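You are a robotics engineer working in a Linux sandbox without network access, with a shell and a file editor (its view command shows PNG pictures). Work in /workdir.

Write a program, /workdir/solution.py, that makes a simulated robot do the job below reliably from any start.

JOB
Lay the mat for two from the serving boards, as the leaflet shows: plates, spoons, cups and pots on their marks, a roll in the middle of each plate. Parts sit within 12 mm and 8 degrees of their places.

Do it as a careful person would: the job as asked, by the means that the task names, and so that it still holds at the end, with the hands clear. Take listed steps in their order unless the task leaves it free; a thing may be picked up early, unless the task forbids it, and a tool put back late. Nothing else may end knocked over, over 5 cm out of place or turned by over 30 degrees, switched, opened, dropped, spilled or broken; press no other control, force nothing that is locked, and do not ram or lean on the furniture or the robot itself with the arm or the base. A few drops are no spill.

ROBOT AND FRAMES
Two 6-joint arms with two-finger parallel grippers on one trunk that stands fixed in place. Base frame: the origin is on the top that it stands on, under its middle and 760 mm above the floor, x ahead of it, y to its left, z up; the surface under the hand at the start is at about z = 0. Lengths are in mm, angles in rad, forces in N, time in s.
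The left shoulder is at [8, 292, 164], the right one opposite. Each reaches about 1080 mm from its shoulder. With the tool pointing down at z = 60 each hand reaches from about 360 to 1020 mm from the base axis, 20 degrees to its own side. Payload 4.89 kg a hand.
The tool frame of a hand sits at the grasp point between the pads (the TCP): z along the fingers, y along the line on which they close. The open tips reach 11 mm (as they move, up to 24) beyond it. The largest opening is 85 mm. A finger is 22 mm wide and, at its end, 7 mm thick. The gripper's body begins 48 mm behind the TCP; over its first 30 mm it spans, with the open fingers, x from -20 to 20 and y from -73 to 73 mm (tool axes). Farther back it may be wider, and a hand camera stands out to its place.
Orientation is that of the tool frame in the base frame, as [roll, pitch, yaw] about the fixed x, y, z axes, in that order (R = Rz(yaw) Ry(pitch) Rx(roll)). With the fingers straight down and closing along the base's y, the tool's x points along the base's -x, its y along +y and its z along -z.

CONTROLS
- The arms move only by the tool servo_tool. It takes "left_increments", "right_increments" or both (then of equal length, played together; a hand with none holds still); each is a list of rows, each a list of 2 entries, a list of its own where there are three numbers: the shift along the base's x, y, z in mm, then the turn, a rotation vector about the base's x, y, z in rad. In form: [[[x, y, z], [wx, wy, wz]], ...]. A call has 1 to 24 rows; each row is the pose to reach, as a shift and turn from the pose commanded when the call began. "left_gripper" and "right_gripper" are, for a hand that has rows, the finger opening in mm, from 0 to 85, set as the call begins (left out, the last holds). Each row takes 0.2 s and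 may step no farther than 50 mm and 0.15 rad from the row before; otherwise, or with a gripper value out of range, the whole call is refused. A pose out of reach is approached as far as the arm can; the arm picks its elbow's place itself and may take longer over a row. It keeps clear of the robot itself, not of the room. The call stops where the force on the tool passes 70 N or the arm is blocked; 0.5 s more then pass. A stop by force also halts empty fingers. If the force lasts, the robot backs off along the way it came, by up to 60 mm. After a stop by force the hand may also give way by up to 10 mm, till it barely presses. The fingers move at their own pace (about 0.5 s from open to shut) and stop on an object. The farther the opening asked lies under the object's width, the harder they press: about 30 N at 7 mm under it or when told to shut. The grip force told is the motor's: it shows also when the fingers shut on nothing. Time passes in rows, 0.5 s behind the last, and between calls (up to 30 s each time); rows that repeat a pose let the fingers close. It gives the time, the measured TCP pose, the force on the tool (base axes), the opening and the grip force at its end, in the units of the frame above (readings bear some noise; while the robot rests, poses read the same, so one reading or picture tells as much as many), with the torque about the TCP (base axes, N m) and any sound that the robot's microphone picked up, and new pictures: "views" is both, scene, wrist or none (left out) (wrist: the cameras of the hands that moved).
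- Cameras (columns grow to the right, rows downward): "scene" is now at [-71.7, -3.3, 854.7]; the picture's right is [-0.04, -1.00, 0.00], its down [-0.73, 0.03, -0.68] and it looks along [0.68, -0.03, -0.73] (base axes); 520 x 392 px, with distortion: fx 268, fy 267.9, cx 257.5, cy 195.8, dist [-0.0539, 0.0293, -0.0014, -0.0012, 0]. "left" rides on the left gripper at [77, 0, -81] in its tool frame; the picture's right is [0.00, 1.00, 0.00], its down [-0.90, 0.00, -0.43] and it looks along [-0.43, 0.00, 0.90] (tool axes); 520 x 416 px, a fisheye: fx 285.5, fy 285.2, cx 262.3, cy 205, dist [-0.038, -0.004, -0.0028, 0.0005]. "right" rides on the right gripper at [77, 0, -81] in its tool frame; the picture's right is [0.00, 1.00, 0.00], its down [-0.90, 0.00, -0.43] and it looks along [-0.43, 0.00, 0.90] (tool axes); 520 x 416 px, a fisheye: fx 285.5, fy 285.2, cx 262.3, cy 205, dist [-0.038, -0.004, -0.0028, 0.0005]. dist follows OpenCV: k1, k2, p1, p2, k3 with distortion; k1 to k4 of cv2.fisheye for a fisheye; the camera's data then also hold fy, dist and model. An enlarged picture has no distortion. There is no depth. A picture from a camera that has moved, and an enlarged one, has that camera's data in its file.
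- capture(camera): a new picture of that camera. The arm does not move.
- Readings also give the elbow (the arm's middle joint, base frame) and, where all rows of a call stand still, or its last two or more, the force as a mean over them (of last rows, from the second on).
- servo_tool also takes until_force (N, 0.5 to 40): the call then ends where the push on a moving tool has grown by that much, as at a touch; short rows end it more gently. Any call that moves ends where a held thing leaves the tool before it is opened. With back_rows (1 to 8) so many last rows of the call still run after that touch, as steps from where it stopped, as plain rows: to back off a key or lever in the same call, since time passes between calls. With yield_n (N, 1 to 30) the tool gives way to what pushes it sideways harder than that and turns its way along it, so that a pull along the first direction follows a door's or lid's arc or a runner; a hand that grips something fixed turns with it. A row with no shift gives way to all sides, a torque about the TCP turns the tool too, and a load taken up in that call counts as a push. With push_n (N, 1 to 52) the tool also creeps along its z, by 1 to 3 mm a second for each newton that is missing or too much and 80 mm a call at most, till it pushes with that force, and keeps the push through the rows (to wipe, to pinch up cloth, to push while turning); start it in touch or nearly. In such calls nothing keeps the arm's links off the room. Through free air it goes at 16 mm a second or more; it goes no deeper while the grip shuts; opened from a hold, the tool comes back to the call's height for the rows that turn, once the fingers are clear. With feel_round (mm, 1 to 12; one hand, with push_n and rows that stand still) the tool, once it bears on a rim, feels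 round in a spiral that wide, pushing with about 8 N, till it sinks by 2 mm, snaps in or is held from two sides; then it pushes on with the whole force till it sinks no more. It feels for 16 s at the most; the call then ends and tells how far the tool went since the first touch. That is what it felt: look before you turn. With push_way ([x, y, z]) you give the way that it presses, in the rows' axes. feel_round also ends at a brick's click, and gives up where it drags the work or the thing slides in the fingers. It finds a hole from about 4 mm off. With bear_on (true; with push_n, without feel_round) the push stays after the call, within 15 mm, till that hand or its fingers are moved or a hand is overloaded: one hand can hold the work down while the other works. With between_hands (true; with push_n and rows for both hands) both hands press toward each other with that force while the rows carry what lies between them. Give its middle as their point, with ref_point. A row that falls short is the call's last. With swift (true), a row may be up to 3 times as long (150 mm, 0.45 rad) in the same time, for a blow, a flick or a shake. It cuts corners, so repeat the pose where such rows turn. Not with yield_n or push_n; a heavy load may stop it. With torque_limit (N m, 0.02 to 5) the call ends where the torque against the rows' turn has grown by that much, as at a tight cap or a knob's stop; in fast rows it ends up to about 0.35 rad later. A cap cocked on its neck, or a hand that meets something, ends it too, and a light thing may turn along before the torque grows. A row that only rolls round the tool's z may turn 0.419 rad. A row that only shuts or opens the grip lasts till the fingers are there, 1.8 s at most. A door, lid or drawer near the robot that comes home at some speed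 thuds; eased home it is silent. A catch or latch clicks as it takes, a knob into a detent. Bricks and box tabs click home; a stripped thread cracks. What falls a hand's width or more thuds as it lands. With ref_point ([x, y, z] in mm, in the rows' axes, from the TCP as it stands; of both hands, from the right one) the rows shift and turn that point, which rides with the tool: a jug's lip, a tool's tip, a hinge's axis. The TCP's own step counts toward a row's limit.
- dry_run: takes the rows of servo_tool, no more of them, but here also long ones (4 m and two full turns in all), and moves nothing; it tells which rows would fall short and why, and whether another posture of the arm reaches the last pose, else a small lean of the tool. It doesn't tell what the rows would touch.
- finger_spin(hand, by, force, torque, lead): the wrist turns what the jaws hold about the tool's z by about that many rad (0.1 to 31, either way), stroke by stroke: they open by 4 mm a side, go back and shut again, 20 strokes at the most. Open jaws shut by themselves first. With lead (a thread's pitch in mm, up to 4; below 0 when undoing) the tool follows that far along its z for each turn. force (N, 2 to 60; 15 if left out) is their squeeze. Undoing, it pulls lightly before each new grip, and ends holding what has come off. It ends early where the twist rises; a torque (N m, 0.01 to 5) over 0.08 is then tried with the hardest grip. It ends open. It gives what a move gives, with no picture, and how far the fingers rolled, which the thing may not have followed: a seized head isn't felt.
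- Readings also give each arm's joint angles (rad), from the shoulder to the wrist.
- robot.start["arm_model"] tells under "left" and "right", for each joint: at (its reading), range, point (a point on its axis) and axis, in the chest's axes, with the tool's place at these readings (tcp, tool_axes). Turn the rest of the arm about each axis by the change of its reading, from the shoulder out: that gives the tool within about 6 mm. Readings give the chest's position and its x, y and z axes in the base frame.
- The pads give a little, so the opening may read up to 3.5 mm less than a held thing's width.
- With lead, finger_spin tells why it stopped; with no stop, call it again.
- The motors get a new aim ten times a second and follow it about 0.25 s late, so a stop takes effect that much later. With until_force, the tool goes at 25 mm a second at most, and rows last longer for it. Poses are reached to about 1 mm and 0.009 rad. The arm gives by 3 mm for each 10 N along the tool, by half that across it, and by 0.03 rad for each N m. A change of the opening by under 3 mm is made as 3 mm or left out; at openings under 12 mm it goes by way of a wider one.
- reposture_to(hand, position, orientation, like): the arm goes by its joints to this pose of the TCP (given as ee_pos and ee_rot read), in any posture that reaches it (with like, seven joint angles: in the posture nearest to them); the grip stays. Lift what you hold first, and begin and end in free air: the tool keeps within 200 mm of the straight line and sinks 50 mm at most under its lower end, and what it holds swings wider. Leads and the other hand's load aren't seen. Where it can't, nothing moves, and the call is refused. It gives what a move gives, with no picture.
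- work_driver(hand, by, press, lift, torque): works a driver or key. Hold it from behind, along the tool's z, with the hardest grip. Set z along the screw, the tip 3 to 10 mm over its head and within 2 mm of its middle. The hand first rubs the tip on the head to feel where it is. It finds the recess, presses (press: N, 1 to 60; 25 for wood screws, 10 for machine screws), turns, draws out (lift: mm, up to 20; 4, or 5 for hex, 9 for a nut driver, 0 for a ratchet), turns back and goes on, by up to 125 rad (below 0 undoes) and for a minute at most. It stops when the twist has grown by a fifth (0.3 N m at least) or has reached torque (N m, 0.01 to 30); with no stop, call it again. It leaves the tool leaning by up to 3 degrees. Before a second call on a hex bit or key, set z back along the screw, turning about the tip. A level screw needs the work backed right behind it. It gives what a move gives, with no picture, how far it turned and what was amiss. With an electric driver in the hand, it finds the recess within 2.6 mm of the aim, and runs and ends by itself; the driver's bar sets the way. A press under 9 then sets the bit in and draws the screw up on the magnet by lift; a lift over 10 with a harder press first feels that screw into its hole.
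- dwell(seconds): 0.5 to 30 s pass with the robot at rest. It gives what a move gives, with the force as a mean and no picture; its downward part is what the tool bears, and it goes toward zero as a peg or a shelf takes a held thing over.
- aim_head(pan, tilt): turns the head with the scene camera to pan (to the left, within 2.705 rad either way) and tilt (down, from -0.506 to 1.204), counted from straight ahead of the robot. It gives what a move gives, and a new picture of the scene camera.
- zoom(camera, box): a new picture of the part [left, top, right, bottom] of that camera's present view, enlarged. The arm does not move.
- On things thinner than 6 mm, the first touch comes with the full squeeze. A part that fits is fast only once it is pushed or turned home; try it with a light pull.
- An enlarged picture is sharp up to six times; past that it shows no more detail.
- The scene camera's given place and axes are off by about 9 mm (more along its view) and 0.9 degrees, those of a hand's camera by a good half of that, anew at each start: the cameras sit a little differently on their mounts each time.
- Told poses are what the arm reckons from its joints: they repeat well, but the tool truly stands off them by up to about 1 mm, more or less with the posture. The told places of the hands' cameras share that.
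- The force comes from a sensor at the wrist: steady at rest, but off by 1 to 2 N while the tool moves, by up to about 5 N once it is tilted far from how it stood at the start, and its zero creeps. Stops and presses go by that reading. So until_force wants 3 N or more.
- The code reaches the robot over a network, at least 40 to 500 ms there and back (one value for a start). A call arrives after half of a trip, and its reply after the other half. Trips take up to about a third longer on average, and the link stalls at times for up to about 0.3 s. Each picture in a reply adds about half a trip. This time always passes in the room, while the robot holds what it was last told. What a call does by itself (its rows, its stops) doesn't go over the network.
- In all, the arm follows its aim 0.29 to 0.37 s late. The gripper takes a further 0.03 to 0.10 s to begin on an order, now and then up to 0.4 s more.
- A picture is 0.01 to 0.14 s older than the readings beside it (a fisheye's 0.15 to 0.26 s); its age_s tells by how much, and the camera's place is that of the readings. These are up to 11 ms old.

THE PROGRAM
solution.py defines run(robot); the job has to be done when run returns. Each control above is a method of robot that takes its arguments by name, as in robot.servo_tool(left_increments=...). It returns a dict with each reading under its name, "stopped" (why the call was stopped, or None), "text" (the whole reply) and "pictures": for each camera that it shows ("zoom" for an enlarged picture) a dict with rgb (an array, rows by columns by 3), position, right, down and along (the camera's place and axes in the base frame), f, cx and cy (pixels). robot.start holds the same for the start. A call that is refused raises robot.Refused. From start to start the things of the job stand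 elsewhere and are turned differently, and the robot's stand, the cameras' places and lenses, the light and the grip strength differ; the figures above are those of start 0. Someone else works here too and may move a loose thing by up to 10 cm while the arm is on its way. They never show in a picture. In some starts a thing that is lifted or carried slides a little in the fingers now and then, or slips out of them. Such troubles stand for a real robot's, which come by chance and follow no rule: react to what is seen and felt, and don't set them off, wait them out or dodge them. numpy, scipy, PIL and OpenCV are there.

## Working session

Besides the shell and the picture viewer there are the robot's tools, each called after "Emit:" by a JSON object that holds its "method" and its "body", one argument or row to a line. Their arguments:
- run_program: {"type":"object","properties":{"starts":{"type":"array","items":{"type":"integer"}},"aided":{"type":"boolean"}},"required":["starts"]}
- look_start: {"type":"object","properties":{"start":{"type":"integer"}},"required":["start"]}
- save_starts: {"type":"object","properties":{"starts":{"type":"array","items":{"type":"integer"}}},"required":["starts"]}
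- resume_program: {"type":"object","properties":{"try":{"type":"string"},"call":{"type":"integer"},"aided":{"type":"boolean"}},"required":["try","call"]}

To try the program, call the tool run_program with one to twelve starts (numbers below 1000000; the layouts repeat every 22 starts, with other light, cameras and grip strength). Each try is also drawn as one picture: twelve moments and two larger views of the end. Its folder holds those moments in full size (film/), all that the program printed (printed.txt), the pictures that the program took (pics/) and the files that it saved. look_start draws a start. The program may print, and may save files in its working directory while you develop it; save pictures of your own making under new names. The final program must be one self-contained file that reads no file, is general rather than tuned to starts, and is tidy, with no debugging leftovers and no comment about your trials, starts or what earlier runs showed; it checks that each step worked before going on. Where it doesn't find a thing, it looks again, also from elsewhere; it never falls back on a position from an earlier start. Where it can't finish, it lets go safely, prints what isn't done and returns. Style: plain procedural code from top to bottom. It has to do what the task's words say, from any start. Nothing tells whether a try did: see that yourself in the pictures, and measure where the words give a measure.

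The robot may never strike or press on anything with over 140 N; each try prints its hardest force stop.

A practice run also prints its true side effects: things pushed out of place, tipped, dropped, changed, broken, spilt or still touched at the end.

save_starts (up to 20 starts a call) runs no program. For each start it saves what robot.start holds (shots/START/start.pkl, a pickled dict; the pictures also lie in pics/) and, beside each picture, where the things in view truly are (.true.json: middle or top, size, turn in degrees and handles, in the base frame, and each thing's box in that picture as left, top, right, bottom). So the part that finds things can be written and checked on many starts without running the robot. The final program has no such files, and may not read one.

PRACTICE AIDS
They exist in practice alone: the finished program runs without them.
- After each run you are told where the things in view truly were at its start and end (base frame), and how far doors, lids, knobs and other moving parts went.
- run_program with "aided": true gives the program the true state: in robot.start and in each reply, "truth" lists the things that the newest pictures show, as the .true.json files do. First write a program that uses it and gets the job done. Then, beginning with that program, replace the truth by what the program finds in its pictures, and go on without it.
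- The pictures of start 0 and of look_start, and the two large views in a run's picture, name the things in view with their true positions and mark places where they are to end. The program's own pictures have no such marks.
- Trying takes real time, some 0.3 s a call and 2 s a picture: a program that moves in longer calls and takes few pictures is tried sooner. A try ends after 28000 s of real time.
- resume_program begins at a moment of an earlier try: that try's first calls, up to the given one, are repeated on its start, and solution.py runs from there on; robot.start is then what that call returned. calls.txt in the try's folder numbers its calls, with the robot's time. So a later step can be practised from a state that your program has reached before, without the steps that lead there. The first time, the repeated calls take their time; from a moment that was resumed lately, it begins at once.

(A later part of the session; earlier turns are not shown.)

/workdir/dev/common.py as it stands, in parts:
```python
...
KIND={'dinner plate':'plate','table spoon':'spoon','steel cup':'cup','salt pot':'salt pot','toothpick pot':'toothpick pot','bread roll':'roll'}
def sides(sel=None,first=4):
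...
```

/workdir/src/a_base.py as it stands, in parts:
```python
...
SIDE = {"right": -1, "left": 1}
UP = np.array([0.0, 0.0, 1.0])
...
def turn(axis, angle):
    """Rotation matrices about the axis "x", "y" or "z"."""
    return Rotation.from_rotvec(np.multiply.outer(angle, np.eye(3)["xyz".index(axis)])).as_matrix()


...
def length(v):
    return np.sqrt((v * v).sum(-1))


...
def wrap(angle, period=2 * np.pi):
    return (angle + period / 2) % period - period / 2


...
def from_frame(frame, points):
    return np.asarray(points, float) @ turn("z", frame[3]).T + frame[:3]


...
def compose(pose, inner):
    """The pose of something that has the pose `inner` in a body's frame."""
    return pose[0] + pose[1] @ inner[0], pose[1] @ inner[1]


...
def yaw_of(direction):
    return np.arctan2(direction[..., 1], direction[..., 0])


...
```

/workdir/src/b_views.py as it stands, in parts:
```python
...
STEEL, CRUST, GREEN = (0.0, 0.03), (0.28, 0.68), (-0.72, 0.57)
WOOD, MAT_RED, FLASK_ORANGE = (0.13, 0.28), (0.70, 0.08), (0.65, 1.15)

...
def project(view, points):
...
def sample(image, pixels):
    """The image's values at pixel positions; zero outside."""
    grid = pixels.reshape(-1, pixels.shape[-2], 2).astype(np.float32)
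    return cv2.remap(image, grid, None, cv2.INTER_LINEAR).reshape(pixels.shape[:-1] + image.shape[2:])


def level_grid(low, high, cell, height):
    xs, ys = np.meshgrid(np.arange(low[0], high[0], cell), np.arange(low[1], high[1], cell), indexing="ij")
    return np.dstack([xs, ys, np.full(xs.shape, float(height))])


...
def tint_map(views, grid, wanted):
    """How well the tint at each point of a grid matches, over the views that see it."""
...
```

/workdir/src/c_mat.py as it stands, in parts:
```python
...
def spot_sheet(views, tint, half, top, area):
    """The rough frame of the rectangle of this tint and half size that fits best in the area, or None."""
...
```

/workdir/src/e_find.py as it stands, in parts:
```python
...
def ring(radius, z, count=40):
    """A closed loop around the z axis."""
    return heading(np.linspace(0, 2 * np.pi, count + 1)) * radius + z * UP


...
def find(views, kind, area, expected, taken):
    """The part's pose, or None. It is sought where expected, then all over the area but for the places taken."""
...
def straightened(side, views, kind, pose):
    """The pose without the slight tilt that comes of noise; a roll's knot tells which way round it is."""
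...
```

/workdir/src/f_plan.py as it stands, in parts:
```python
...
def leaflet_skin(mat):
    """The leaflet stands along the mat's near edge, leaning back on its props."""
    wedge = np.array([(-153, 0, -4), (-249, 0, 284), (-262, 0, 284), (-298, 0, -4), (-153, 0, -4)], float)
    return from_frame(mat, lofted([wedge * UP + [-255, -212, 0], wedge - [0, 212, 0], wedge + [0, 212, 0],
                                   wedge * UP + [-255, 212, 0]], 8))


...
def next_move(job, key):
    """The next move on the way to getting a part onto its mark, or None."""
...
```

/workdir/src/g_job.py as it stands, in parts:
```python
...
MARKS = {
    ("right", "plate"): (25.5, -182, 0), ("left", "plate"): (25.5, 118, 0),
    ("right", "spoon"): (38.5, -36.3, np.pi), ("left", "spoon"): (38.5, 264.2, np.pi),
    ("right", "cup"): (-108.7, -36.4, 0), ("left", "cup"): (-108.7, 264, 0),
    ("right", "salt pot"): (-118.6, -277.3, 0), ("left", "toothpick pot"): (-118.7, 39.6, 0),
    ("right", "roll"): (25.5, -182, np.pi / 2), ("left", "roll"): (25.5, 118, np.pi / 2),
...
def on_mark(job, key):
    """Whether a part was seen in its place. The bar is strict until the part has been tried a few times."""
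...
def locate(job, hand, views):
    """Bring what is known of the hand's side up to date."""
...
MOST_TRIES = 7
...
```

```bash
cd /workdir && cat src/g_job.py; cat dev/mk.py dev/common.py
```

```text
# ---------------------------------------------------------------- the marks

# The parts in the leaflet's order, each with the hand that serves it and its mark on the mat (x, y, yaw).
MARKS = {
    ("right", "plate"): (25.5, -182, 0), ("left", "plate"): (25.5, 118, 0),
    ("right", "spoon"): (38.5, -36.3, np.pi), ("left", "spoon"): (38.5, 264.2, np.pi),
    ("right", "cup"): (-108.7, -36.4, 0), ("left", "cup"): (-108.7, 264, 0),
    ("right", "salt pot"): (-118.6, -277.3, 0), ("left", "toothpick pot"): (-118.7, 39.6, 0),
    ("right", "roll"): (25.5, -182, np.pi / 2), ("left", "roll"): (25.5, 118, np.pi / 2),
}


def mark_pose(job, key):
    """Where a part belongs. A roll goes between its mark and the middle of the plate that stands there."""
    hand, kind = key
    mat, (x, y, yaw) = job.sides[hand].mat, MARKS[key]
    pos = from_frame(mat, [x, y, PARTS[kind].size[2]])
    if kind == "roll":
        pos[2] += 2
        if on_mark(job, (hand, "plate")):
            pos[:2] = (pos[:2] + job.parts[hand, "plate"][0][:2]) / 2
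    return pos, turn("z", mat[3] + yaw)


def on_mark(job, key):
    """Whether a part was seen in its place. The bar is strict until the part has been tried a few times."""
    if key not in job.parts:
        return False
    (pos, rot), (wanted, wanted_rot) = job.parts[key], mark_pose(job, key)
    shift, twist = (6.5, 0.075) if job.tries[key] < 3 else (9.5, 0.11)
    turned = abs(wrap(yaw_of(rot[:, 0]) - yaw_of(wanted_rot[:, 0]), np.pi if key[1] == "roll" and job.tries[key] > 1 else 2 * np.pi))
    return bool(length((pos - wanted)[:2]) < shift and abs(pos[2] - wanted[2]) < 9 and rot[2, 2] > np.cos(0.15)
                and (turned < twist or key[1] not in ("spoon", "roll")))


# ---------------------------------------------------------------- looking

# Where the hand stands for a survey of its side: from the mat's middle x and y outward, height, and yaw.
STATIONS = [(-70, 250, 330, 0), (-60, 40, 330, 0), (40, 130, 290, -1.4), (70, 400, 290, -1.4),
            (50, 620, 290, -1.4), (-60, 620, 330, 0), (-70, 470, 330, 0)]
CALIBRATION_STATION = (-20, 260, 300, 1.4)


def station_pose(job, hand, station):
    x, y, z, yaw = station
    pos, rot = from_frame(job.sides[hand].mat, [x, SIDE[hand] * y, z]), turn("z", SIDE[hand] * yaw) @ DOWN
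    inward = unit((SHOULDER * [1, SIDE[hand], 1] - pos) * [1, 1, 0])
    while arm_joints(hand, pos[None], rot[None])[0, 2] < 0.35:
        pos = pos + 5 * inward
    return pos, rot


def tour(job, hand, stations):
    views = []
    for station in stations:
        travel(job, hand, station_pose(job, hand, station), 85)
        views.append(take_view(job, hand))
    return views


def calibrate(job, hand):
    """Find the mat, and from its print the camera's true place on the hand and its white balance."""
    side = job.sides[hand]
    for x, y in ((600, 160), (660, 320), (560, 60)):
        follow(job, hand, by_joints(hand, hand_pose(job, hand), (np.array([x, SIDE[hand] * y, 380.0]), DOWN)), opening=85)
        side.mat = spot_sheet([take_view(job, hand, wide=True)], MAT_RED, MAT_HALF, MAT_TOP, TABLE_AREA)
        if side.mat is None:
            continue
        side.leaflet = leaflet_skin(side.mat)
        views = tour(job, hand, [CALIBRATION_STATION] + STATIONS)
        side.mat, correction, share = fit_print(views, side.mat, side.correction)
        if share > 0.45:
            break
    else:
        raise Trouble(f"the {hand} hand's camera does not find the mat")
    grid = from_frame(side.mat, level_grid((-120, -280), (120, 280), 8, 0))
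    tints = [sample(view.tint, project(view, grid))[sample(view.free, project(view, grid)) > 0.9] for view in views]
    side.correction, side.leaflet = correction, leaflet_skin(side.mat)
    side.white = (np.median(np.concatenate(tints), 0) - MAT_RED).astype(np.float32)
    for view in views:
        view.tint -= side.white
    locate(job, hand, views)


def locate(job, hand, views):
    """Bring what is known of the hand's side up to date."""
    side = job.sides[hand]
    mat, _, share = fit_print(views, side.mat)
    if share < 0.3:
        rough = spot_sheet(views, MAT_RED, MAT_HALF, MAT_TOP, TABLE_AREA)
        mat, _, share = (mat, None, 0) if rough is None else fit_print(views, rough)
    if share > 0.3 and length((mat - side.mat) * [1, 1, 0, 250]) > 4:
        side.mat = mat
    corners = from_frame(side.mat, [(-320, -SIDE[hand] * 150, 0), (220, SIDE[hand] * 800, 0)])
    area = corners.min(0)[:2], corners.max(0)[:2]
    side.board = spot_sheet(views, WOOD, BOARD_HALF, BOARD_TOP, area)
    grid = level_grid(*area, 6, 12)
    orange = cv2.morphologyEx(np.uint8(tint_map(views, grid, FLASK_ORANGE) > 0.5), cv2.MORPH_OPEN, np.ones((4, 4)))
    rim = grid[cv2.morphologyEx(orange, cv2.MORPH_GRADIENT, np.ones((3, 3))) > 0]
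    side.flask = (rim[:, None] + np.arange(0, 251, 10)[:, None] * UP).reshape(-1, 3)
    for key in [key for key in MARKS if key[0] == hand]:
        expected = [job.parts.pop(key)] if key in job.parts else []
        taken = [pose[0] for other, pose in job.parts.items() if other[1] == key[1]]
        pose = find(views, key[1], area, expected, taken)
        if pose is not None:
            job.parts[key] = straightened(side, views, key[1], pose)
    side.surveyed = job.moves


def survey(job, hand):
    """Look the hand's side over; if a part is missing, look again from other places."""
    views = []
    for shift in ((0, 0, 0, 0), (40, -90, 20, 0.6), (-40, 70, 30, -0.5)):
        views += tour(job, hand, np.add(STATIONS, shift))
        locate(job, hand, views)
        if all(key in job.parts or job.tries[key] >= MOST_TRIES for key in MARKS if key[0] == hand):
            return


def still_there(job, key):
    """A last look from close by."""
    pose = job.parts[key]
    found = refine([take_view(job, key[0], wide=True)], key[1], [pose], (3, 3, 0.1, 0, 0, 0.03))
    return found.score > 0.12 and length(found.pose[0] - pose[0]) < 7


# ---------------------------------------------------------------- handling

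MOST_TRIES = 7


def holds(job, key):
    hand, kind = key
    _, squeeze, width, _ = FINGERS[kind]
    felt = job.readings[hand + "_width"]
    return squeeze + (0.4 if kind == "roll" else 2.5) < felt < width + 8


def let_go(job, key):
    """Open the fingers and draw the hand up and away."""
    hand, kind = key
    set_fingers(job, hand, FINGERS[kind][3])
    hover, entry = approach(kind, hand_pose(job, hand))
    follow(job, hand, straight(hand_pose(job, hand), entry, hover), 15)


def carry_out(job, plan):
    """Pick a part up and set it down. Whatever happens, the hand ends empty and above the table."""
    key = hand, kind = plan.key
    opening, squeeze, _, _ = FINGERS[kind]
    take, leave = compose(plan.start, plan.grip), compose(plan.goal, plan.grip)
    hover, entry = approach(kind, take)
    travel(job, hand, hover, opening)
    if not still_there(job, key):
        raise Trouble(f"the {kind} is not where it was seen")
    if creep(job, hand, [entry, take], 5):
        follow(job, hand, straight(hand_pose(job, hand), entry if kind == "plate" else hand_pose(job, hand), hover), 15)
        raise Trouble(f"the fingers met something on their way to the {kind}")
    try:
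        set_fingers(job, hand, squeeze)
        if not holds(job, key):
            raise Trouble(f"the fingers missed the {kind}")
        lift, above = (plan.path[0][0], plan.path[1][0]), (plan.path[0][-1], plan.path[1][-1])
        follow(job, hand, straight(take, lift), 14)
        if not holds(job, key):
            raise Trouble(f"the {kind} slipped out")
        follow(job, hand, plan.path, 24)
        if not holds(job, key):
            raise Trouble(f"the {kind} slipped out")
        job.parts[key] = plan.goal
        sink, force = {"plate": (0, 14), "roll": (0.5, 3.5)}.get(kind, (5, 3.5))
        creep(job, hand, [raised(leave, -sink)], force)
    except Trouble:
        if holds(job, key) and hand_pose(job, hand)[0][2] > take[0][2] + 5:
            pose = hand_pose(job, hand)
            creep(job, hand, [raised(pose, min(take[0][2], leave[0][2]) - pose[0][2])], 14 if kind == "plate" else 3.5)
        raise
    finally:
        let_go(job, key)


def serve(job, key):
    """One move toward getting a part onto its mark, and a survey to see what came of it."""
    hand = key[0]
    job.tries[key] += 1
    try:
        plan = next_move(job, key) if key in job.parts else None
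        if plan is None:
            job.tries[key] += 2
            raise Trouble(f"the {key[1]} of the {hand} side is " + ("out of reach" if key in job.parts else "not to be seen"))
        hand = plan.key[0]
        job.moves += 1
        carry_out(job, plan)
    except Trouble as trouble:
        print(f"{trouble}; looking again")
    survey(job, hand)


def lay_the_mat(job):
    for hand in SIDE:
        calibrate(job, hand)
    while True:
        waiting = [key for key in MARKS if not on_mark(job, key) and job.tries[key] < MOST_TRIES
                   and (key[1] != "roll" or on_mark(job, (key[0], "plate")))]
        stale = [hand for hand in SIDE if job.sides[hand].surveyed < job.moves]
        if waiting:
            serve(job, waiting[0])
        elif stale:
            survey(job, stale[0])
        else:
            return


def run(robot):
    job = SimpleNamespace(robot=robot, readings=dict(robot.start), parts={}, tries=dict.fromkeys(MARKS, 0), moves=0)
    job.sides = {hand: SimpleNamespace(correction=np.zeros(6), white=np.zeros(2, np.float32), mat=None, board=None,
                                       leaflet=np.zeros((0, 3)), flask=np.zeros((0, 3)), surveyed=-1) for hand in SIDE}
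    try:
        for hand in SIDE:
            pose = hand_pose(job, hand)
            follow(job, hand, straight(pose, raised(pose, 380 - pose[0][2])))
        lay_the_mat(job)
    except (Trouble, robot.Refused) as trouble:
        print(f"stopped: {trouble}")
    missing = [f"{kind} ({hand})" for hand, kind in MARKS if not on_mark(job, (hand, kind))]
    print("not done: " + ", ".join(missing) if missing else "the mat is laid")
import glob,sys
def build(extra=()):
    return ''.join(open(f).read() for f in sorted(glob.glob('/workdir/src/*.py'))+list(extra))
if __name__=='__main__':
    open('/workdir/solution.py','w').write(build(sys.argv[1:]))
import sys,pickle,glob,time; sys.path.insert(0,'/workdir/dev')
from mk import build
exec(compile(build(),'sol','exec'))
np.set_printoptions(precision=2,suppress=True,linewidth=200)
CAL=pickle.load(open('/workdir/dev/cal.pkl','rb'))
KIND={'dinner plate':'plate','table spoon':'spoon','steel cup':'cup','salt pot':'salt pot','toothpick pot':'toothpick pot','bread roll':'roll'}
def sides(sel=None,first=4):
    for r in sorted(glob.glob('/workdir/runs/01[34]_*')):
        if sel and not any(r.endswith('start%d'%s) for s in sel): continue
        pics,tr=pickle.load(open(r+'/data.pkl','rb'))
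        for h,ps in (('right',pics[:10]),('left',pics[10:])):
            m,c,tab,red=CAL[r,h]
            eye=SimpleNamespace(correction=c,white=(red-[0.70,0.08]).astype(np.float32))
            vs=[]
            for p in ps[first:]:
                v=make_view(p,p['tcp'],85,eye); v.rgb=p['rgb']; vs.append(v)
            T=[dict(t,kind=KIND[t['name']]) for t in tr if t['name'] in KIND and (t['centre'][1]-m[1])*SIDE[h]>0 and t['centre'][0]>500]
            yield r.split('start')[1],h,m,vs,T,tr
```

```bash
cd /workdir && python - <<'E'
import re
s=open('dev/common.py').read()
s=s.replace("white=(red-[0.70,0.08]).astype(np.float32))","white=(red-[0.70,0.08]).astype(np.float32),leaflet=leaflet_skin(m))")
open('dev/common.py','w').write(s)
E
cat dev/t_find.py; python - <<'E'
import pickle
L=pickle.load(open('/workdir/dev/layouts.pkl','rb'))
print(L.keys())
for t in L[0]: print(t)
pics,tr=pickle.load(open('/workdir/runs/014_start24/data.pkl','rb'))
for p in pics[:10]: print({k:v for k,v in p.items() if k in('tcp','model','f')}['tcp'][0],p['f'])
E
```

```text
exec(open('/workdir/dev/common.py').read())
kinds=sys.argv[1].split(',')
for s,h,m,vs,T,tr in sides([int(a) for a in sys.argv[2:]] or [24,27,29,32,33,39,42,43]):
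    off=np.r_[m[:2]-[760,round(m[1]/10)*10],0]
    ys=sorted((m[1]-SIDE[h]*80,m[1]+SIDE[h]*800)); area=((450,ys[0]),(980,ys[1]))
    for t in T:
        k=t['kind']
        if k not in kinds: continue
        t0=time.time(); f=find(vs,k,area); c=np.array(t['centre'])+off
        print(s,h[0],k,'err',f.pose[0]-c,'yaw %.1f'%wrap(np.degrees(np.arctan2(f.pose[1][1,0],f.pose[1][0,0]))-t['yaw'],360 if k=='spoon' else 180) if k in('spoon','roll') else '','tilt %.0f/%d'%(np.degrees(np.arccos(f.pose[1][2,2])),t['tilt']),'%.2f'%f.score,'%.1fs'%(time.time()-t0),f.pose[1][:,2] if t['tilt']>45 else '')
dict_keys([0, 2, 5, 6, 7, 8, 9, 10, 11, 12, 13, 14, 15, 16, 17, 18, 19, 20, 21, 22, 26])
{'name': 'dinner plate', 'centre': [666.0, -550.0, 22.0], 'size': [230.0, 230.0, 27.0], 'yaw': 90.0, 'tilt': 0, 'foot_top_z': [8.0, 35.0], 'box': [-30, 156, 20, 258]}
{'name': 'table spoon', 'centre': [642.0, -387.0, 16.0], 'size': [174.0, 40.0, 17.0], 'yaw': -7.0, 'tilt': 0, 'foot_top_z': [7.0, 25.0], 'box': [24, 176, 42, 238]}
{'name': 'steel cup', 'centre': [854.0, -560.0, 44.0], 'size': [56.0, 55.0, 72.0], 'yaw': 164.0, 'tilt': 0, 'foot_top_z': [8.0, 80.0], 'box': [-5, 261, 26, 303]}
{'name': 'bread roll', 'centre': [845.0, -485.0, 28.0], 'size': [71.0, 54.0, 41.0], 'yaw': -180.0, 'tilt': 0, 'foot_top_z': [8.0, 49.0], 'box': [18, 263, 43, 295]}
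{'name': 'salt pot', 'centre': [817.0, -645.0, 45.0], 'size': [36.0, 36.0, 74.0], 'yaw': 102.0, 'tilt': 0, 'foot_top_z': [8.0, 82.0], 'box': [-21, 248, 5, 283]}
{'name': 'dinner plate', 'centre': [638.0, 477.0, 22.0], 'size': [230.0, 230.0, 27.0], 'yaw': 178.0, 'tilt': 0, 'foot_top_z': [8.0, 35.0], 'box': [436, 131, 519, 259]}
{'name': 'table spoon', 'centre': [720.0, 305.0, 16.0], 'size': [174.0, 40.0, 17.0], 'yaw': 180.0, 'tilt': 0, 'foot_top_z': [7.0, 25.0], 'box': [391, 194, 418, 263]}
{'name': 'steel cup', 'centre': [883.0, 263.0, 42.0], 'size': [56.0, 55.0, 72.0], 'yaw': -164.0, 'tilt': 7, 'foot_top_z': [2.0, 82.0], 'box': [346, 299, 385, 346]}
{'name': 'bread roll', 'centre': [870.0, 400.0, 28.0], 'size': [71.0, 54.0, 41.0], 'yaw': 180.0, 'tilt': 0, 'foot_top_z': [8.0, 49.0], 'box': [419, 286, 436, 307]}
{'name': 'toothpick pot', 'centre': [798.0, 410.0, 45.0], 'size': [36.0, 36.0, 74.0], 'yaw': 174.0, 'tilt': 0, 'foot_top_z': [8.0, 82.0], 'box': [423, 260, 459, 304]}
{'name': 'table laying leaflet', 'centre': [535.0, -40.0, 143.0], 'size': [420.0, 145.0, 287.0], 'yaw': 90.0, 'tilt': 0, 'foot_top_z': [0.0, 287.0], 'box': [-42, 96, 476, 190]}
{'name': 'left serving board', 'centre': [716.0, -516.0, 4.0], 'size': [300.0, 340.0, 8.0], 'yaw': 90.0, 'tilt': 0, 'foot_top_z': [0.0, 8.0], 'box': [-32, 141, 74, 294]}
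{'name': 'red cloth', 'centre': [408.0, -651.0, 13.0], 'corners': [[496.0, -563.0, 5.0], [357.0, -520.0, 3.0], [351.0, -742.0, 23.0], [386.0, -776.0, 12.0]], 'top_z': 42.0, 'own_corners': [[357.0, -520.0, 3.0], [330.0, -669.0, 6.0], [351.0, -742.0, 23.0], [466.0, -549.0, 21.0]], 'lies_open': 0.51, 'box': [-38, 58, 1, 147]}
{'name': 'printed table mat', 'centre': [760.0, -40.0, 2.0], 'size': [620.0, 300.0, 4.0], 'yaw': 90.0, 'tilt': 0, 'foot_top_z': [0.0, 4.0], 'box': [40, 175, 392, 313]}
{'name': 'bag of snacks', 'centre': [296.0, -96.0, 32.0], 'corners': [[445.0, -148.0, 21.0], [433.0, -20.0, 31.0], [75.0, -66.0, 12.0], [97.0, -122.0, 10.0]], 'top_z': 82.0, 'box': [32, -98, 237, 102]}
{'name': 'bag of rolls', 'centre': [253.0, 80.0, 30.0], 'corners': [[386.0, 13.0, 31.0], [385.0, 171.0, 33.0], [121.0, 159.0, 25.0], [121.0, -21.0, 26.0]], 'top_z': 70.0, 'box': [153, -94, 393, 69]}
[ 599.9 -159.9  379.9] 285.5
[ 720.2 -210.3  290. ] 398.6
[ 700.  -209.2  290.3] 398.6
[ 699.7 -270.3  289.4] 398.6
[ 679.8 -189.7  320.5] 414.5
[ 810.3 -210.3  289.8] 420.3
[ 849.7 -410.1  290.5] 420.3
[ 830.2 -609.9  289.8] 420.3
[ 650.3 -609.4  320. ] 414.5
[ 649.7 -410.1  320.4] 414.5
```

View /workdir/start0/pics/000_scene.png

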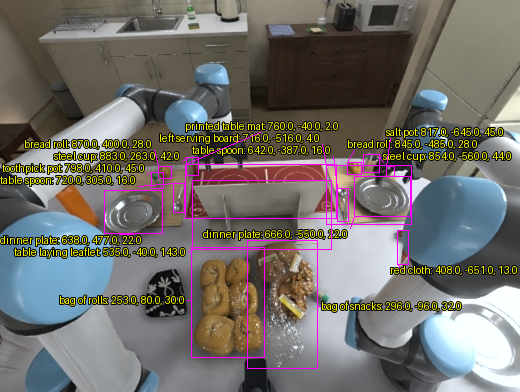

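```bash
cd /workdir && cat > dev/t_loc.py <<'E'
exec(open('/workdir/dev/common.py').read())
for s,h,m,vs,T,tr in sides([int(a) for a in sys.argv[1:]] or [24,27,29,32,33,39,42,43]):
    job=SimpleNamespace(parts={},tries=dict.fromkeys(MARKS,0),moves=0)
    side=SimpleNamespace(mat=m.copy(),board=None,leaflet=leaflet_skin(m),flask=np.zeros((0,3)),surveyed=-1)
    job.sides={h:side}
    t0=time.time(); locate(job,h,vs); dt=time.time()-t0
    b=[t for t in tr if 'board' in t['name'] and (t['centre'][1]-m[1])*SIDE[h]>0]
    fl=[t for t in tr if 'flask' in t['name']]
    print(s,h,'%.1fs'%dt,'mat',side.mat,'board',side.board,b and (b[0]['centre'],b[0]['yaw']),'flask',len(side.flask) and (side.flask.min(0),side.flask.max(0)), fl and fl[0]['centre'])
    for t in T:
        k=(h,t['kind'])
        if k not in job.parts: print('   MISSING',k); continue
        p,r=job.parts[k]
        print('   ',k[1],p-t['centre'],'yaw %.1f'%wrap(np.degrees(yaw_of(r[:,0]))-t['yaw'],360) if k[1] in('spoon','roll') else '','tilt %.0f/%d'%(np.degrees(np.arccos(r[2,2])),t['tilt']),end=';')
    print()
E
python dev/t_loc.py 24 27 29 32 2>&1 | tail -40
```

```text
/workdir/dev/t_loc.py:14: RuntimeWarning: invalid value encountered in arccos
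  print('   ',k[1],p-t['centre'],'yaw %.1f'%wrap(np.degrees(yaw_of(r[:,0]))-t['yaw'],360) if k[1] in('spoon','roll') else '','tilt %.0f/%d'%(np.degrees(np.arccos(r[2,2])),t['tilt']),end=';')
24 right 14.0s mat [761.86 -38.11   4.     0.  ] board [ 701.76 -525.97    8.     -0.03] ([701.0, -527.0, 4.0], 89.0) flask 0 [600.0, 655.0, 124.0]
    plate [ 1.62  1.88 -0.5 ]  tilt 0/0;    spoon [ 0.27  1.7  -1.9 ] yaw 0.3 tilt 0/0;    cup [ 0.24  0.07 -0.58]  tilt 0/0;    roll [ 1.6   1.88 -1.7 ] yaw -0.9 tilt 0/21;    salt pot [1.74 1.84 0.14]  tilt 0/0;
24 left 13.2s mat [760.36 -40.64   4.    -0.  ] board [740.17 429.75   8.     0.  ] ([740.0, 430.0, 4.0], 90.0) flask (array([584.17, 715.75,  12.  ]), array([680.17, 751.75, 262.  ])) [600.0, 655.0, 124.0]
    plate [-0.14 -0.48 -0.5 ]  tilt 0/0;    spoon [-0.95 -0.71  0.08] yaw 0.5 tilt 0/1;    cup [-2.83 -0.6   0.48]  tilt 0/0;    roll [-0.52 -0.7  -0.47] yaw -0.4 tilt 0/0;    toothpick pot [-0.67 -0.61 -0.01]  tilt 0/0;
27 right 16.8s mat [759.79 -37.43   4.     0.  ] board [ 723.61 -505.17    8.      0.  ] ([725.0, -510.0, 4.0], 90.0) flask 0 [600.0, 655.0, 124.0]
    plate [-0.53  2.69 -0.5 ]  tilt 0/0;    spoon [-1.25  2.91 -0.87] yaw -0.4 tilt 0/1;    cup [-1.58  1.25 -0.09]  tilt 0/0;    roll [-0.51  2.22  0.39] yaw -1.0 tilt 0/0;    salt pot [-0.2   2.12  0.58]  tilt 0/0;
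27 left 17.1s mat [760.15 -38.81   4.    -0.  ] board [740.05 431.4    8.     0.  ] ([740.0, 430.0, 4.0], 90.0) flask (array([590.05, 693.4 ,  12.  ]), array([674.05, 753.4 , 262.  ])) [600.0, 655.0, 124.0]
    plate [-0.83  1.41 -0.5 ]  tilt 0/0;    spoon [ 0.52  1.7  -2.06] yaw -0.4 tilt 0/0;    cup [-0.27  0.23 -0.25]  tilt 7/8;    roll [-0.23  1.08  0.27] yaw 0.7 tilt 0/0;    toothpick pot [-0.85  1.49 -0.4 ]  tilt 0/0;
29 right 13.6s mat [760.84 -40.89   4.    -0.  ] board [ 724.98 -509.09    8.      0.  ] ([725.0, -510.0, 4.0], 90.0) flask 0 [600.0, 655.0, 124.0]
    plate [-1.01 -0.58 -0.5 ]  tilt 0/0;    spoon [-0.77  0.26 -0.31] yaw -0.5 tilt 0/1;    cup [ 1.01 -1.66 -0.1 ]  tilt 0/0;    roll [-0.19 -0.98 -0.65] yaw -0.2 tilt 0/0;    salt pot [-0.14 -1.12  0.92]  tilt 0/0;
29 left 13.1s mat [760.27 -41.96   4.    -0.  ] board [739.98 428.66   8.     0.  ] ([740.0, 430.0, 4.0], 90.0) flask (array([637.98, 708.66,  12.  ]), array([673.98, 744.66, 262.  ])) [600.0, 655.0, 124.0]
    plate [-0.08 -1.3  -0.5 ]  tilt 0/0;    spoon [ 0.61 -1.54 -2.09] yaw -0.3 tilt nan/0;    cup [-1.01 -1.73 -0.37]  tilt 0/0;    roll [ 0.07 -1.39 -3.33] yaw -4.6 tilt 0/16;    toothpick pot [ 0.89  0.28 -1.3 ]  tilt 0/0;
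32 right 13.5s mat [759.76 -40.57   4.    -0.  ] board [ 724.04 -508.98    8.      0.  ] ([725.0, -510.0, 4.0], 90.0) flask 0 [600.0, 655.0, 124.0]
    plate [-1.71 -0.26 -0.5 ]  tilt 0/0;    spoon [-1.55  0.32 -0.93] yaw 0.1 tilt 0/1;    cup [-1.52 -2.5   0.13]  tilt 0/0;    roll [-1.71 -1.14 -0.19] yaw -1.6 tilt 0/0;    salt pot [-1.76 -1.59 -1.31]  tilt 0/0;
32 left 16.9s mat [759.61 -40.67   4.    -0.  ] board [811.5  429.57   8.     0.  ] ([740.0, 430.0, 4.0], 90.0) flask 0 [600.0, 655.0, 124.0]
    plate [-1.26  0.12 -1.44]  tilt 0/0;    spoon [-0.05 -0.3  -1.25] yaw -0.2 tilt 0/0;    cup [ 0.26 -1.01  2.88]  tilt 90/86;    roll [-0.82 -0.85  1.27] yaw -0.9 tilt 0/0;    toothpick pot [-0.93  0.47 -0.57]  tilt 0/0;
```

```bash
cd /workdir && cat > dev/t_v.py <<'E'
exec(open('/workdir/dev/common.py').read())
for s,h,m,vs,T,tr in sides([32]):
    if h!='left': continue
    ims=[cv2.resize(v.rgb,(420,390)) for v in vs]
    a=np.vstack([np.hstack(ims[:3]),np.hstack(ims[3:6])])
    corners = from_frame(m, [(-320, -SIDE[h] * 150, 0), (220, SIDE[h] * 800, 0)])
    area = corners.min(0)[:2], corners.max(0)[:2]
    g=level_grid(*area,2,8)
    t=tint_map(vs,g,WOOD); f=tint_map(vs,g,FLASK_ORANGE)
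    b=np.hstack([t,f]); b=cv2.resize(np.uint8(b*255),(1260,int(1260*b.shape[0]/b.shape[1])))
    cv2.imwrite('v/a.png',np.vstack([a[...,::-1],np.dstack([b]*3)]))
import json,glob
for f in sorted(glob.glob('shots/*/')):
    out=set()
    for j in glob.glob(f+'**/*.true.json',recursive=True):
        d=json.load(open(j)); d=d if isinstance(d,list) else d.get('things',d)
        for t in d:
            if 'flask' in t['name'] or 'bottle' in t['name'] or 'table mat' in t['name']: out.add((t['name'][:8],tuple(t['centre'])))
    print(f,sorted(out))
E
python dev/t_v.py
```

```text
shots/0/ [('printed ', (760.0, -40.0, 2.0))]
shots/10/ [('printed ', (760.0, -40.0, 2.0))]
shots/11/ [('printed ', (760.0, -140.0, 2.0))]
shots/12/ [('printed ', (760.0, -40.0, 2.0))]
shots/13/ [('printed ', (760.0, -40.0, 2.0))]
shots/14/ [('printed ', (760.0, -40.0, 2.0))]
shots/15/ []
shots/16/ [('printed ', (760.0, -40.0, 2.0))]
shots/17/ [('printed ', (760.0, -40.0, 2.0))]
shots/18/ []
shots/19/ [('printed ', (760.0, -40.0, 2.0))]
shots/2/ [('printed ', (760.0, -40.0, 2.0))]
shots/20/ [('printed ', (760.0, 10.0, 2.0))]
shots/21/ [('drinking', (570.0, 785.0, 117.0)), ('orange f', (600.0, 655.0, 124.0))]
shots/22/ [('printed ', (760.0, -40.0, 2.0))]
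shots/26/ [('printed ', (760.0, 10.0, 2.0))]
shots/5/ [('printed ', (760.0, -40.0, 2.0))]
shots/6/ [('printed ', (760.0, -40.0, 2.0))]
shots/7/ [('printed ', (760.0, -40.0, 2.0))]
shots/8/ [('printed ', (760.0, -140.0, 2.0))]
shots/9/ [('printed ', (760.0, -40.0, 2.0))]
```

View /workdir/v/a.png

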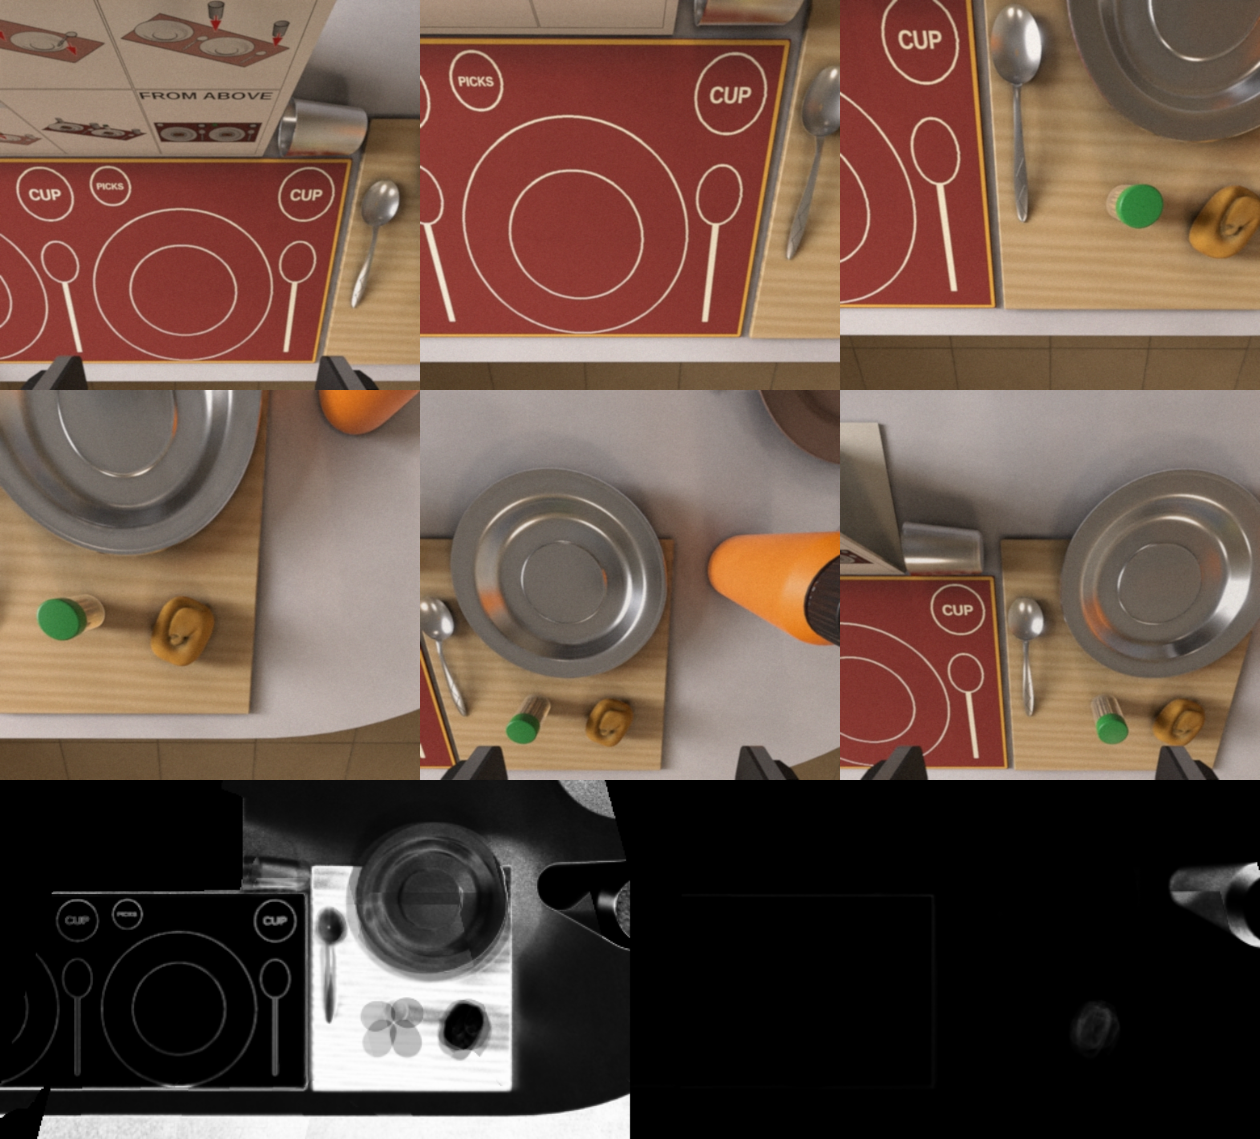

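```bash
cd /workdir && cat > dev/t_v.py <<'E'
exec(open('/workdir/dev/common.py').read())
for s,h,m,vs,T,tr in sides([24,27,29,32,33,39,42,43]):
    if h!='left': continue
    f=[t for t in tr if 'flask' in t['name']]
    pts=np.array([[600,m[1]+695-20,z] for z in (10,30,60,100,150)],float)
    print(s,f and f[0]['centre'],m[1])
    for v in vs[3:5]:
        px=project(v,pts); print('   ',sample(v.tint,px).round(2).tolist())
E
python dev/t_v.py
```

```text
24 [600.0, 655.0, 124.0] -40.63980420538665
    [[0.0, 0.0], [0.0, 0.0], [0.0, 0.0], [0.0, 0.0], [0.0, 0.0]]
    [[0.49000000953674316, 0.6399999856948853], [0.5, 0.6800000071525574], [0.5199999809265137, 0.7799999713897705], [0.5299999713897705, 0.8899999856948853], [0.550000011920929, 0.9900000095367432]]
27 [600.0, 655.0, 124.0] -38.80728870664055
    [[0.0, 0.0], [0.0, 0.0], [0.0, 0.0], [0.0, 0.0], [0.0, 0.0]]
    [[0.5099999904632568, 0.6800000071525574], [0.5199999809265137, 0.7400000095367432], [0.5299999713897705, 0.8100000023841858], [0.5400000214576721, 0.8999999761581421], [0.5600000023841858, 1.0499999523162842]]
29 [600.0, 655.0, 124.0] -41.96491458446703
    [[0.0, 0.0], [0.0, 0.0], [0.0, 0.0], [0.0, 0.0], [0.0, 0.0]]
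    [[0.44999998807907104, 0.44999998807907104], [0.46000000834465027, 0.5099999904632568], [0.49000000953674316, 0.5799999833106995], [0.5199999809265137, 0.6700000166893005], [0.550000011920929, 0.800000011920929]]
32 [600.0, 655.0, 124.0] -40.67477836169702
    [[0.0, 0.0], [0.0, 0.0], [0.0, 0.0], [0.0, 0.0], [0.0, 0.0]]
    [[0.4099999964237213, 0.7400000095367432], [0.4000000059604645, 0.7300000190734863], [0.4000000059604645, 0.7300000190734863], [0.4000000059604645, 0.7400000095367432], [0.4000000059604645, 0.800000011920929]]
33 [600.0, 555.0, 124.0] -139.1735283042732
    [[0.0, 0.0], [0.0, 0.0], [0.0, 0.0], [0.0, 0.0], [0.0, 0.0]]
    [[0.3400000035762787, 0.6499999761581421], [0.3499999940395355, 0.7200000286102295], [0.3499999940395355, 0.8100000023841858], [0.3700000047683716, 0.9200000166893005], [0.3799999952316284, 1.0399999618530273]]
39 [600.0, 655.0, 124.0] -41.01774890543118
    [[0.0, 0.0], [0.0, 0.0], [0.0, 0.0], [0.0, 0.0], [0.0, 0.0]]
    [[0.46000000834465027, 0.4399999976158142], [0.47999998927116394, 0.47999998927116394], [0.49000000953674316, 0.5099999904632568], [0.5199999809265137, 0.6299999952316284], [0.5400000214576721, 0.7599999904632568]]
42 [600.0, 705.0, 124.0] 10.702674658295415
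    [[0.0, 0.0], [0.0, 0.0], [0.0, 0.0], [0.0, 0.0], [0.0, 0.0]]
    [[0.4699999988079071, 0.6200000047683716], [0.4699999988079071, 0.6600000262260437], [0.49000000953674316, 0.7300000190734863], [0.5099999904632568, 0.8799999952316284], [0.5199999809265137, 1.0]]
43 [600.0, 655.0, 124.0] -40.935247732518924
    [[0.0, 0.0], [0.0, 0.0], [0.0, 0.0], [0.0, 0.0], [0.0, 0.0]]
    [[0.5, 0.6700000166893005], [0.5099999904632568, 0.7400000095367432], [0.5299999713897705, 0.8199999928474426], [0.5400000214576721, 0.9300000071525574], [0.550000011920929, 1.0700000524520874]]
```

```bash
cd /workdir && python - <<'E'
s=open('src/g_job.py').read()
old=s[s.index("    corners = from_frame(side.mat, [(-320"):s.index("    side.surveyed = job.moves")]
new='''    corners = from_frame(side.mat, [(-320, -SIDE[hand] * 150, 0), (180, SIDE[hand] * 800, 0)])
    area = corners.min(0)[:2], corners.max(0)[:2]
    side.board = spot_sheet(views, WOOD, BOARD_HALF, BOARD_TOP, area)
    for key in [key for key in MARKS if key[0] == hand]:
        expected = [job.parts.pop(key)] if key in job.parts else []
        taken = [pose[0] for other, pose in job.parts.items() if other[1] == key[1]]
        pose = find(views, key[1], area, expected, taken)
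        if pose is not None:
            job.parts[key] = straightened(side, views, key[1], pose)
    side.flask = flask_skin(job, hand, views, area)
'''
s=s.replace(old,new)
s=s.replace('''def locate(job''','''def flask_skin(job, hand, views, area):
    """Points on the flask: walls around whatever shows orange both low down and high up, the roll aside."""
    grid = level_grid(*area, 6, 15)
    orange = np.minimum(tint_map(views, grid, FLASK_ORANGE), tint_map(views, grid + 90 * UP, FLASK_ORANGE)) > 0.25
    if (hand, "roll") in job.parts:
        orange &= length(grid - job.parts[hand, "roll"][0]) > 60
    orange = cv2.morphologyEx(np.uint8(orange), cv2.MORPH_OPEN, np.ones((4, 4)))
    rim = grid[cv2.dilate(orange, np.ones((5, 5))) > cv2.dilate(orange, np.ones((3, 3)))]
    return (rim[:, None] + np.arange(0, 241, 8)[:, None] * UP).reshape(-1, 3)


def locate(job''')
open('src/g_job.py','w').write(s)
s=open('src/b_views.py').read()
s=s.replace("(0.65, 1.15)","(0.48, 0.72)")
open('src/b_views.py','w').write(s)
E
cat > dev/t_v.py <<'E'
exec(open('/workdir/dev/common.py').read())
import matplotlib; matplotlib.use('Agg'); import matplotlib.pyplot as plt
fig,ax=plt.subplots(2,4,figsize=(14,7)); ax=iter(ax.flat)
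for s,h,m,vs,T,tr in sides([24,27,29,32,33,39,42,43]):
    job=SimpleNamespace(parts={(h,'roll'):(np.array([t for t in T if t['kind']=='roll'][0]['centre']),np.eye(3))})
    corners = from_frame(m, [(-320, -SIDE[h] * 150, 0), (180, SIDE[h] * 800, 0)])
    area = corners.min(0)[:2], corners.max(0)[:2]
    b=[t for t in tr if 'board' in t['name'] and (t['centre'][1]-m[1])*SIDE[h]>0][0]
    f=flask_skin(job,h,vs,area); t0=time.time(); B=spot_sheet(vs, WOOD, BOARD_HALF, BOARD_TOP, area)
    print(s,h,len(f),B-np.r_[b['centre'],0],b['yaw'],time.time()-t0)
    if h=='left':
        a=next(ax); a.plot(f[:,1]-m[1],f[:,0],'.'); c=ring(35,0)+[600,695,0]; a.plot(c[:,1],c[:,0]); a.axis('equal')
plt.savefig('v/a.png')
E
python dev/t_v.py
```

```text
Traceback (most recent call last):
  File "/workdir/dev/t_v.py", line 2, in <module>
    import matplotlib; matplotlib.use('Agg'); import matplotlib.pyplot as plt
    ^^^^^^^^^^^^^^^^^
ModuleNotFoundError: No module named 'matplotlib'
```

```bash
cd /workdir && cat > dev/t_v.py <<'E'
exec(open('/workdir/dev/common.py').read())
tiles=[]
for s,h,m,vs,T,tr in sides([24,27,29,32,33,39,42,43]):
    job=SimpleNamespace(parts={(h,'roll'):(np.array([t for t in T if t['kind']=='roll'][0]['centre']),np.eye(3))})
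    corners = from_frame(m, [(-320, -SIDE[h] * 150, 0), (180, SIDE[h] * 800, 0)])
    area = corners.min(0)[:2], corners.max(0)[:2]
    b=[t for t in tr if 'board' in t['name'] and (t['centre'][1]-m[1])*SIDE[h]>0][0]
    f=flask_skin(job,h,vs,area); t0=time.time(); B=spot_sheet(vs, WOOD, BOARD_HALF, BOARD_TOP, area)
    print(s,h,len(f),B-np.r_[b['centre'],0],b['yaw'],time.time()-t0)
    if h=='left':
        im=np.full((250,250,3),255,np.uint8)
        for p in f: cv2.circle(im,(int(p[1]-m[1]-600),int(p[0]-480)),1,(255,0,0),-1)
        cv2.circle(im,(95,120),35,(0,0,255)); tiles.append(im)
cv2.imwrite('v/a.png',np.vstack([np.hstack(tiles[:4]),np.hstack(tiles[4:])]))
E
python dev/t_v.py
```

```text
24 right 0 [ 0.76  1.    4.   -0.03] 89.0 0.1295320987701416
24 left 1674 [ 0.17 -0.25  4.    0.  ] 90.0 0.12588930130004883
27 right 0 [-1.39  4.79  4.    0.  ] 90.0 0.12880635261535645
27 left 1488 [0.05 1.4  4.   0.  ] 90.0 0.13029122352600098
29 right 0 [-0.02  0.94  4.    0.  ] 90.0 0.12540245056152344
29 left 1798 [-0.02 -1.34  4.    0.  ] 90.0 0.12558674812316895
32 right 0 [-0.96  1.09  4.    0.  ] 90.0 0.12451481819152832
32 left 1984 [-0.5  -0.43  4.    0.  ] 90.0 0.12516307830810547
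33 right 0 [-3.31  2.27  4.   -0.03] 89.0 0.12499022483825684
33 left 1364 [-3.11  0.27  4.    0.  ] 90.0 0.12352919578552246
39 right 0 [-0.92  0.98  4.    0.  ] 90.0 0.1254572868347168
39 left 1674 [ 0.09 -0.9   4.    0.  ] 90.0 0.1265556812286377
42 right 0 [-1.23  2.41  4.    0.  ] 90.0 0.12619853019714355
42 left 1426 [-1.12  0.85  4.    0.  ] 90.0 0.12642955780029297
43 right 0 [-0.03  2.59  4.    0.  ] 90.0 0.1254866123199463
43 left 1426 [ 1.64 -0.75  4.    0.  ] 90.0 0.1283576488494873
```

View /workdir/v/a.png

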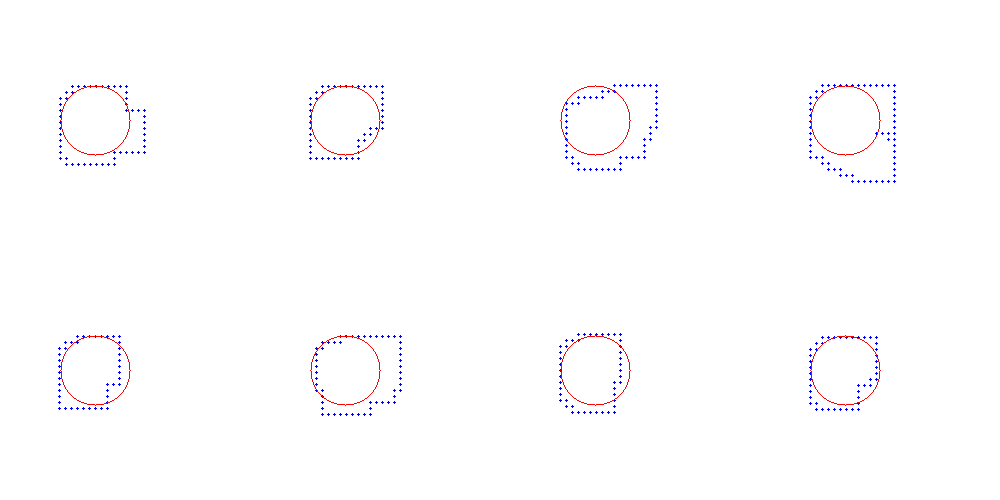

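```bash
cd /workdir && sed -i 's/cv2.dilate(orange, np.ones((5, 5))) > cv2.dilate(orange, np.ones((3, 3)))/cv2.dilate(orange, np.ones((7, 7))) > cv2.dilate(orange, np.ones((5, 5)))/' src/g_job.py && cat > dev/simjob.py <<'E'
exec(open('/workdir/dev/common.py').read())
LAY=pickle.load(open('/workdir/dev/layouts.pkl','rb'))
Y0={11:-140,8:-140,20:10,26:10}
def make_job(s):
    tr=LAY[s]
    mats=[t for t in tr if 'table mat' in t['name'] or 'leaflet' in t['name']]
    y0=mats[0]['centre'][1]
    job=SimpleNamespace(parts={},tries=dict.fromkeys(MARKS,0),moves=0,sides={})
    for h in SIDE:
        m=np.array([760,y0,4,0.])
        b=[t for t in tr if 'board' in t['name'] and (t['centre'][1]-y0)*SIDE[h]>0]
        board=np.r_[b[0]['centre'][:2],8,np.radians(b[0]['yaw']-90)] if b else np.array([740 if h=='left' else 725,y0+470*SIDE[h],8,0])
        fl=(ring(42,0)[:,None]+[600,y0+695,15]+np.arange(0,241,8)[:,None]*UP).reshape(-1,3) if h=='left' else np.zeros((0,3))
        job.sides[h]=SimpleNamespace(mat=m,board=board,leaflet=leaflet_skin(m),flask=fl,surveyed=0)
    for t in tr:
        if t['name'] in KIND and t['centre'][0]>500:
            k=KIND[t['name']]; h='left' if t['centre'][1]>y0 else 'right'
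            rot=turn('z',np.radians(t['yaw'])) if k in('spoon','roll') else np.eye(3)
            if t['tilt']>45: rot=turn('z',{'cup':-np.pi/2}.get(k,np.pi/2))@LYING
            job.parts[h,k]=(np.array(t['centre'],float),rot)
    return job
E
cat > dev/t_plan.py <<'E'
exec(open('/workdir/dev/simjob.py').read())
for s in [int(a) for a in sys.argv[1:]] or LAY:
    job=make_job(s); print('== start',s,len(job.parts))
    for n in range(25):
        waiting = [key for key in MARKS if not on_mark(job, key) and job.tries[key] < MOST_TRIES and (key[1] != "roll" or on_mark(job, (key[0], "plate")))]
        if not waiting: break
        key=waiting[0]; job.tries[key]+=1
        t0=time.time(); plan=next_move(job,key)
        if plan is None: print('  NO PLAN',key); job.tries[key]=99; continue
        tool=compose(plan.start,plan.grip); tool2=compose(plan.goal,plan.grip)
        job.parts[plan.key]=plan.goal
        print('  %-5s %-13s'%plan.key,'' if on_mark(job,plan.key) else 'PARK','cost %.0f'%plan.cost,plan.start[0].round(),'->',plan.goal[0].round(),'z',tool[1][:,2],tool2[1][:,2],'lift %.0f'%(plan.path[0][0,2]-tool[0][2]),'%.1fs'%(time.time()-t0))
E
timeout 550 python dev/t_plan.py 0 2 10 2>&1 | tail -50
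```

```text
== start 0 10
Traceback (most recent call last):
  File "/workdir/dev/t_plan.py", line 8, in <module>
    t0=time.time(); plan=next_move(job,key)
                         ~~~~~~~~~^^^^^^^^^
  File "sol", line 919, in next_move
  File "sol", line 901, in plan_parking
  File "sol", line 847, in plan_move
  File "sol", line 772, in rate_stops
  File "sol", line 689, in gaps
ValueError: zero-size array to reduction operation maximum which has no identity
```

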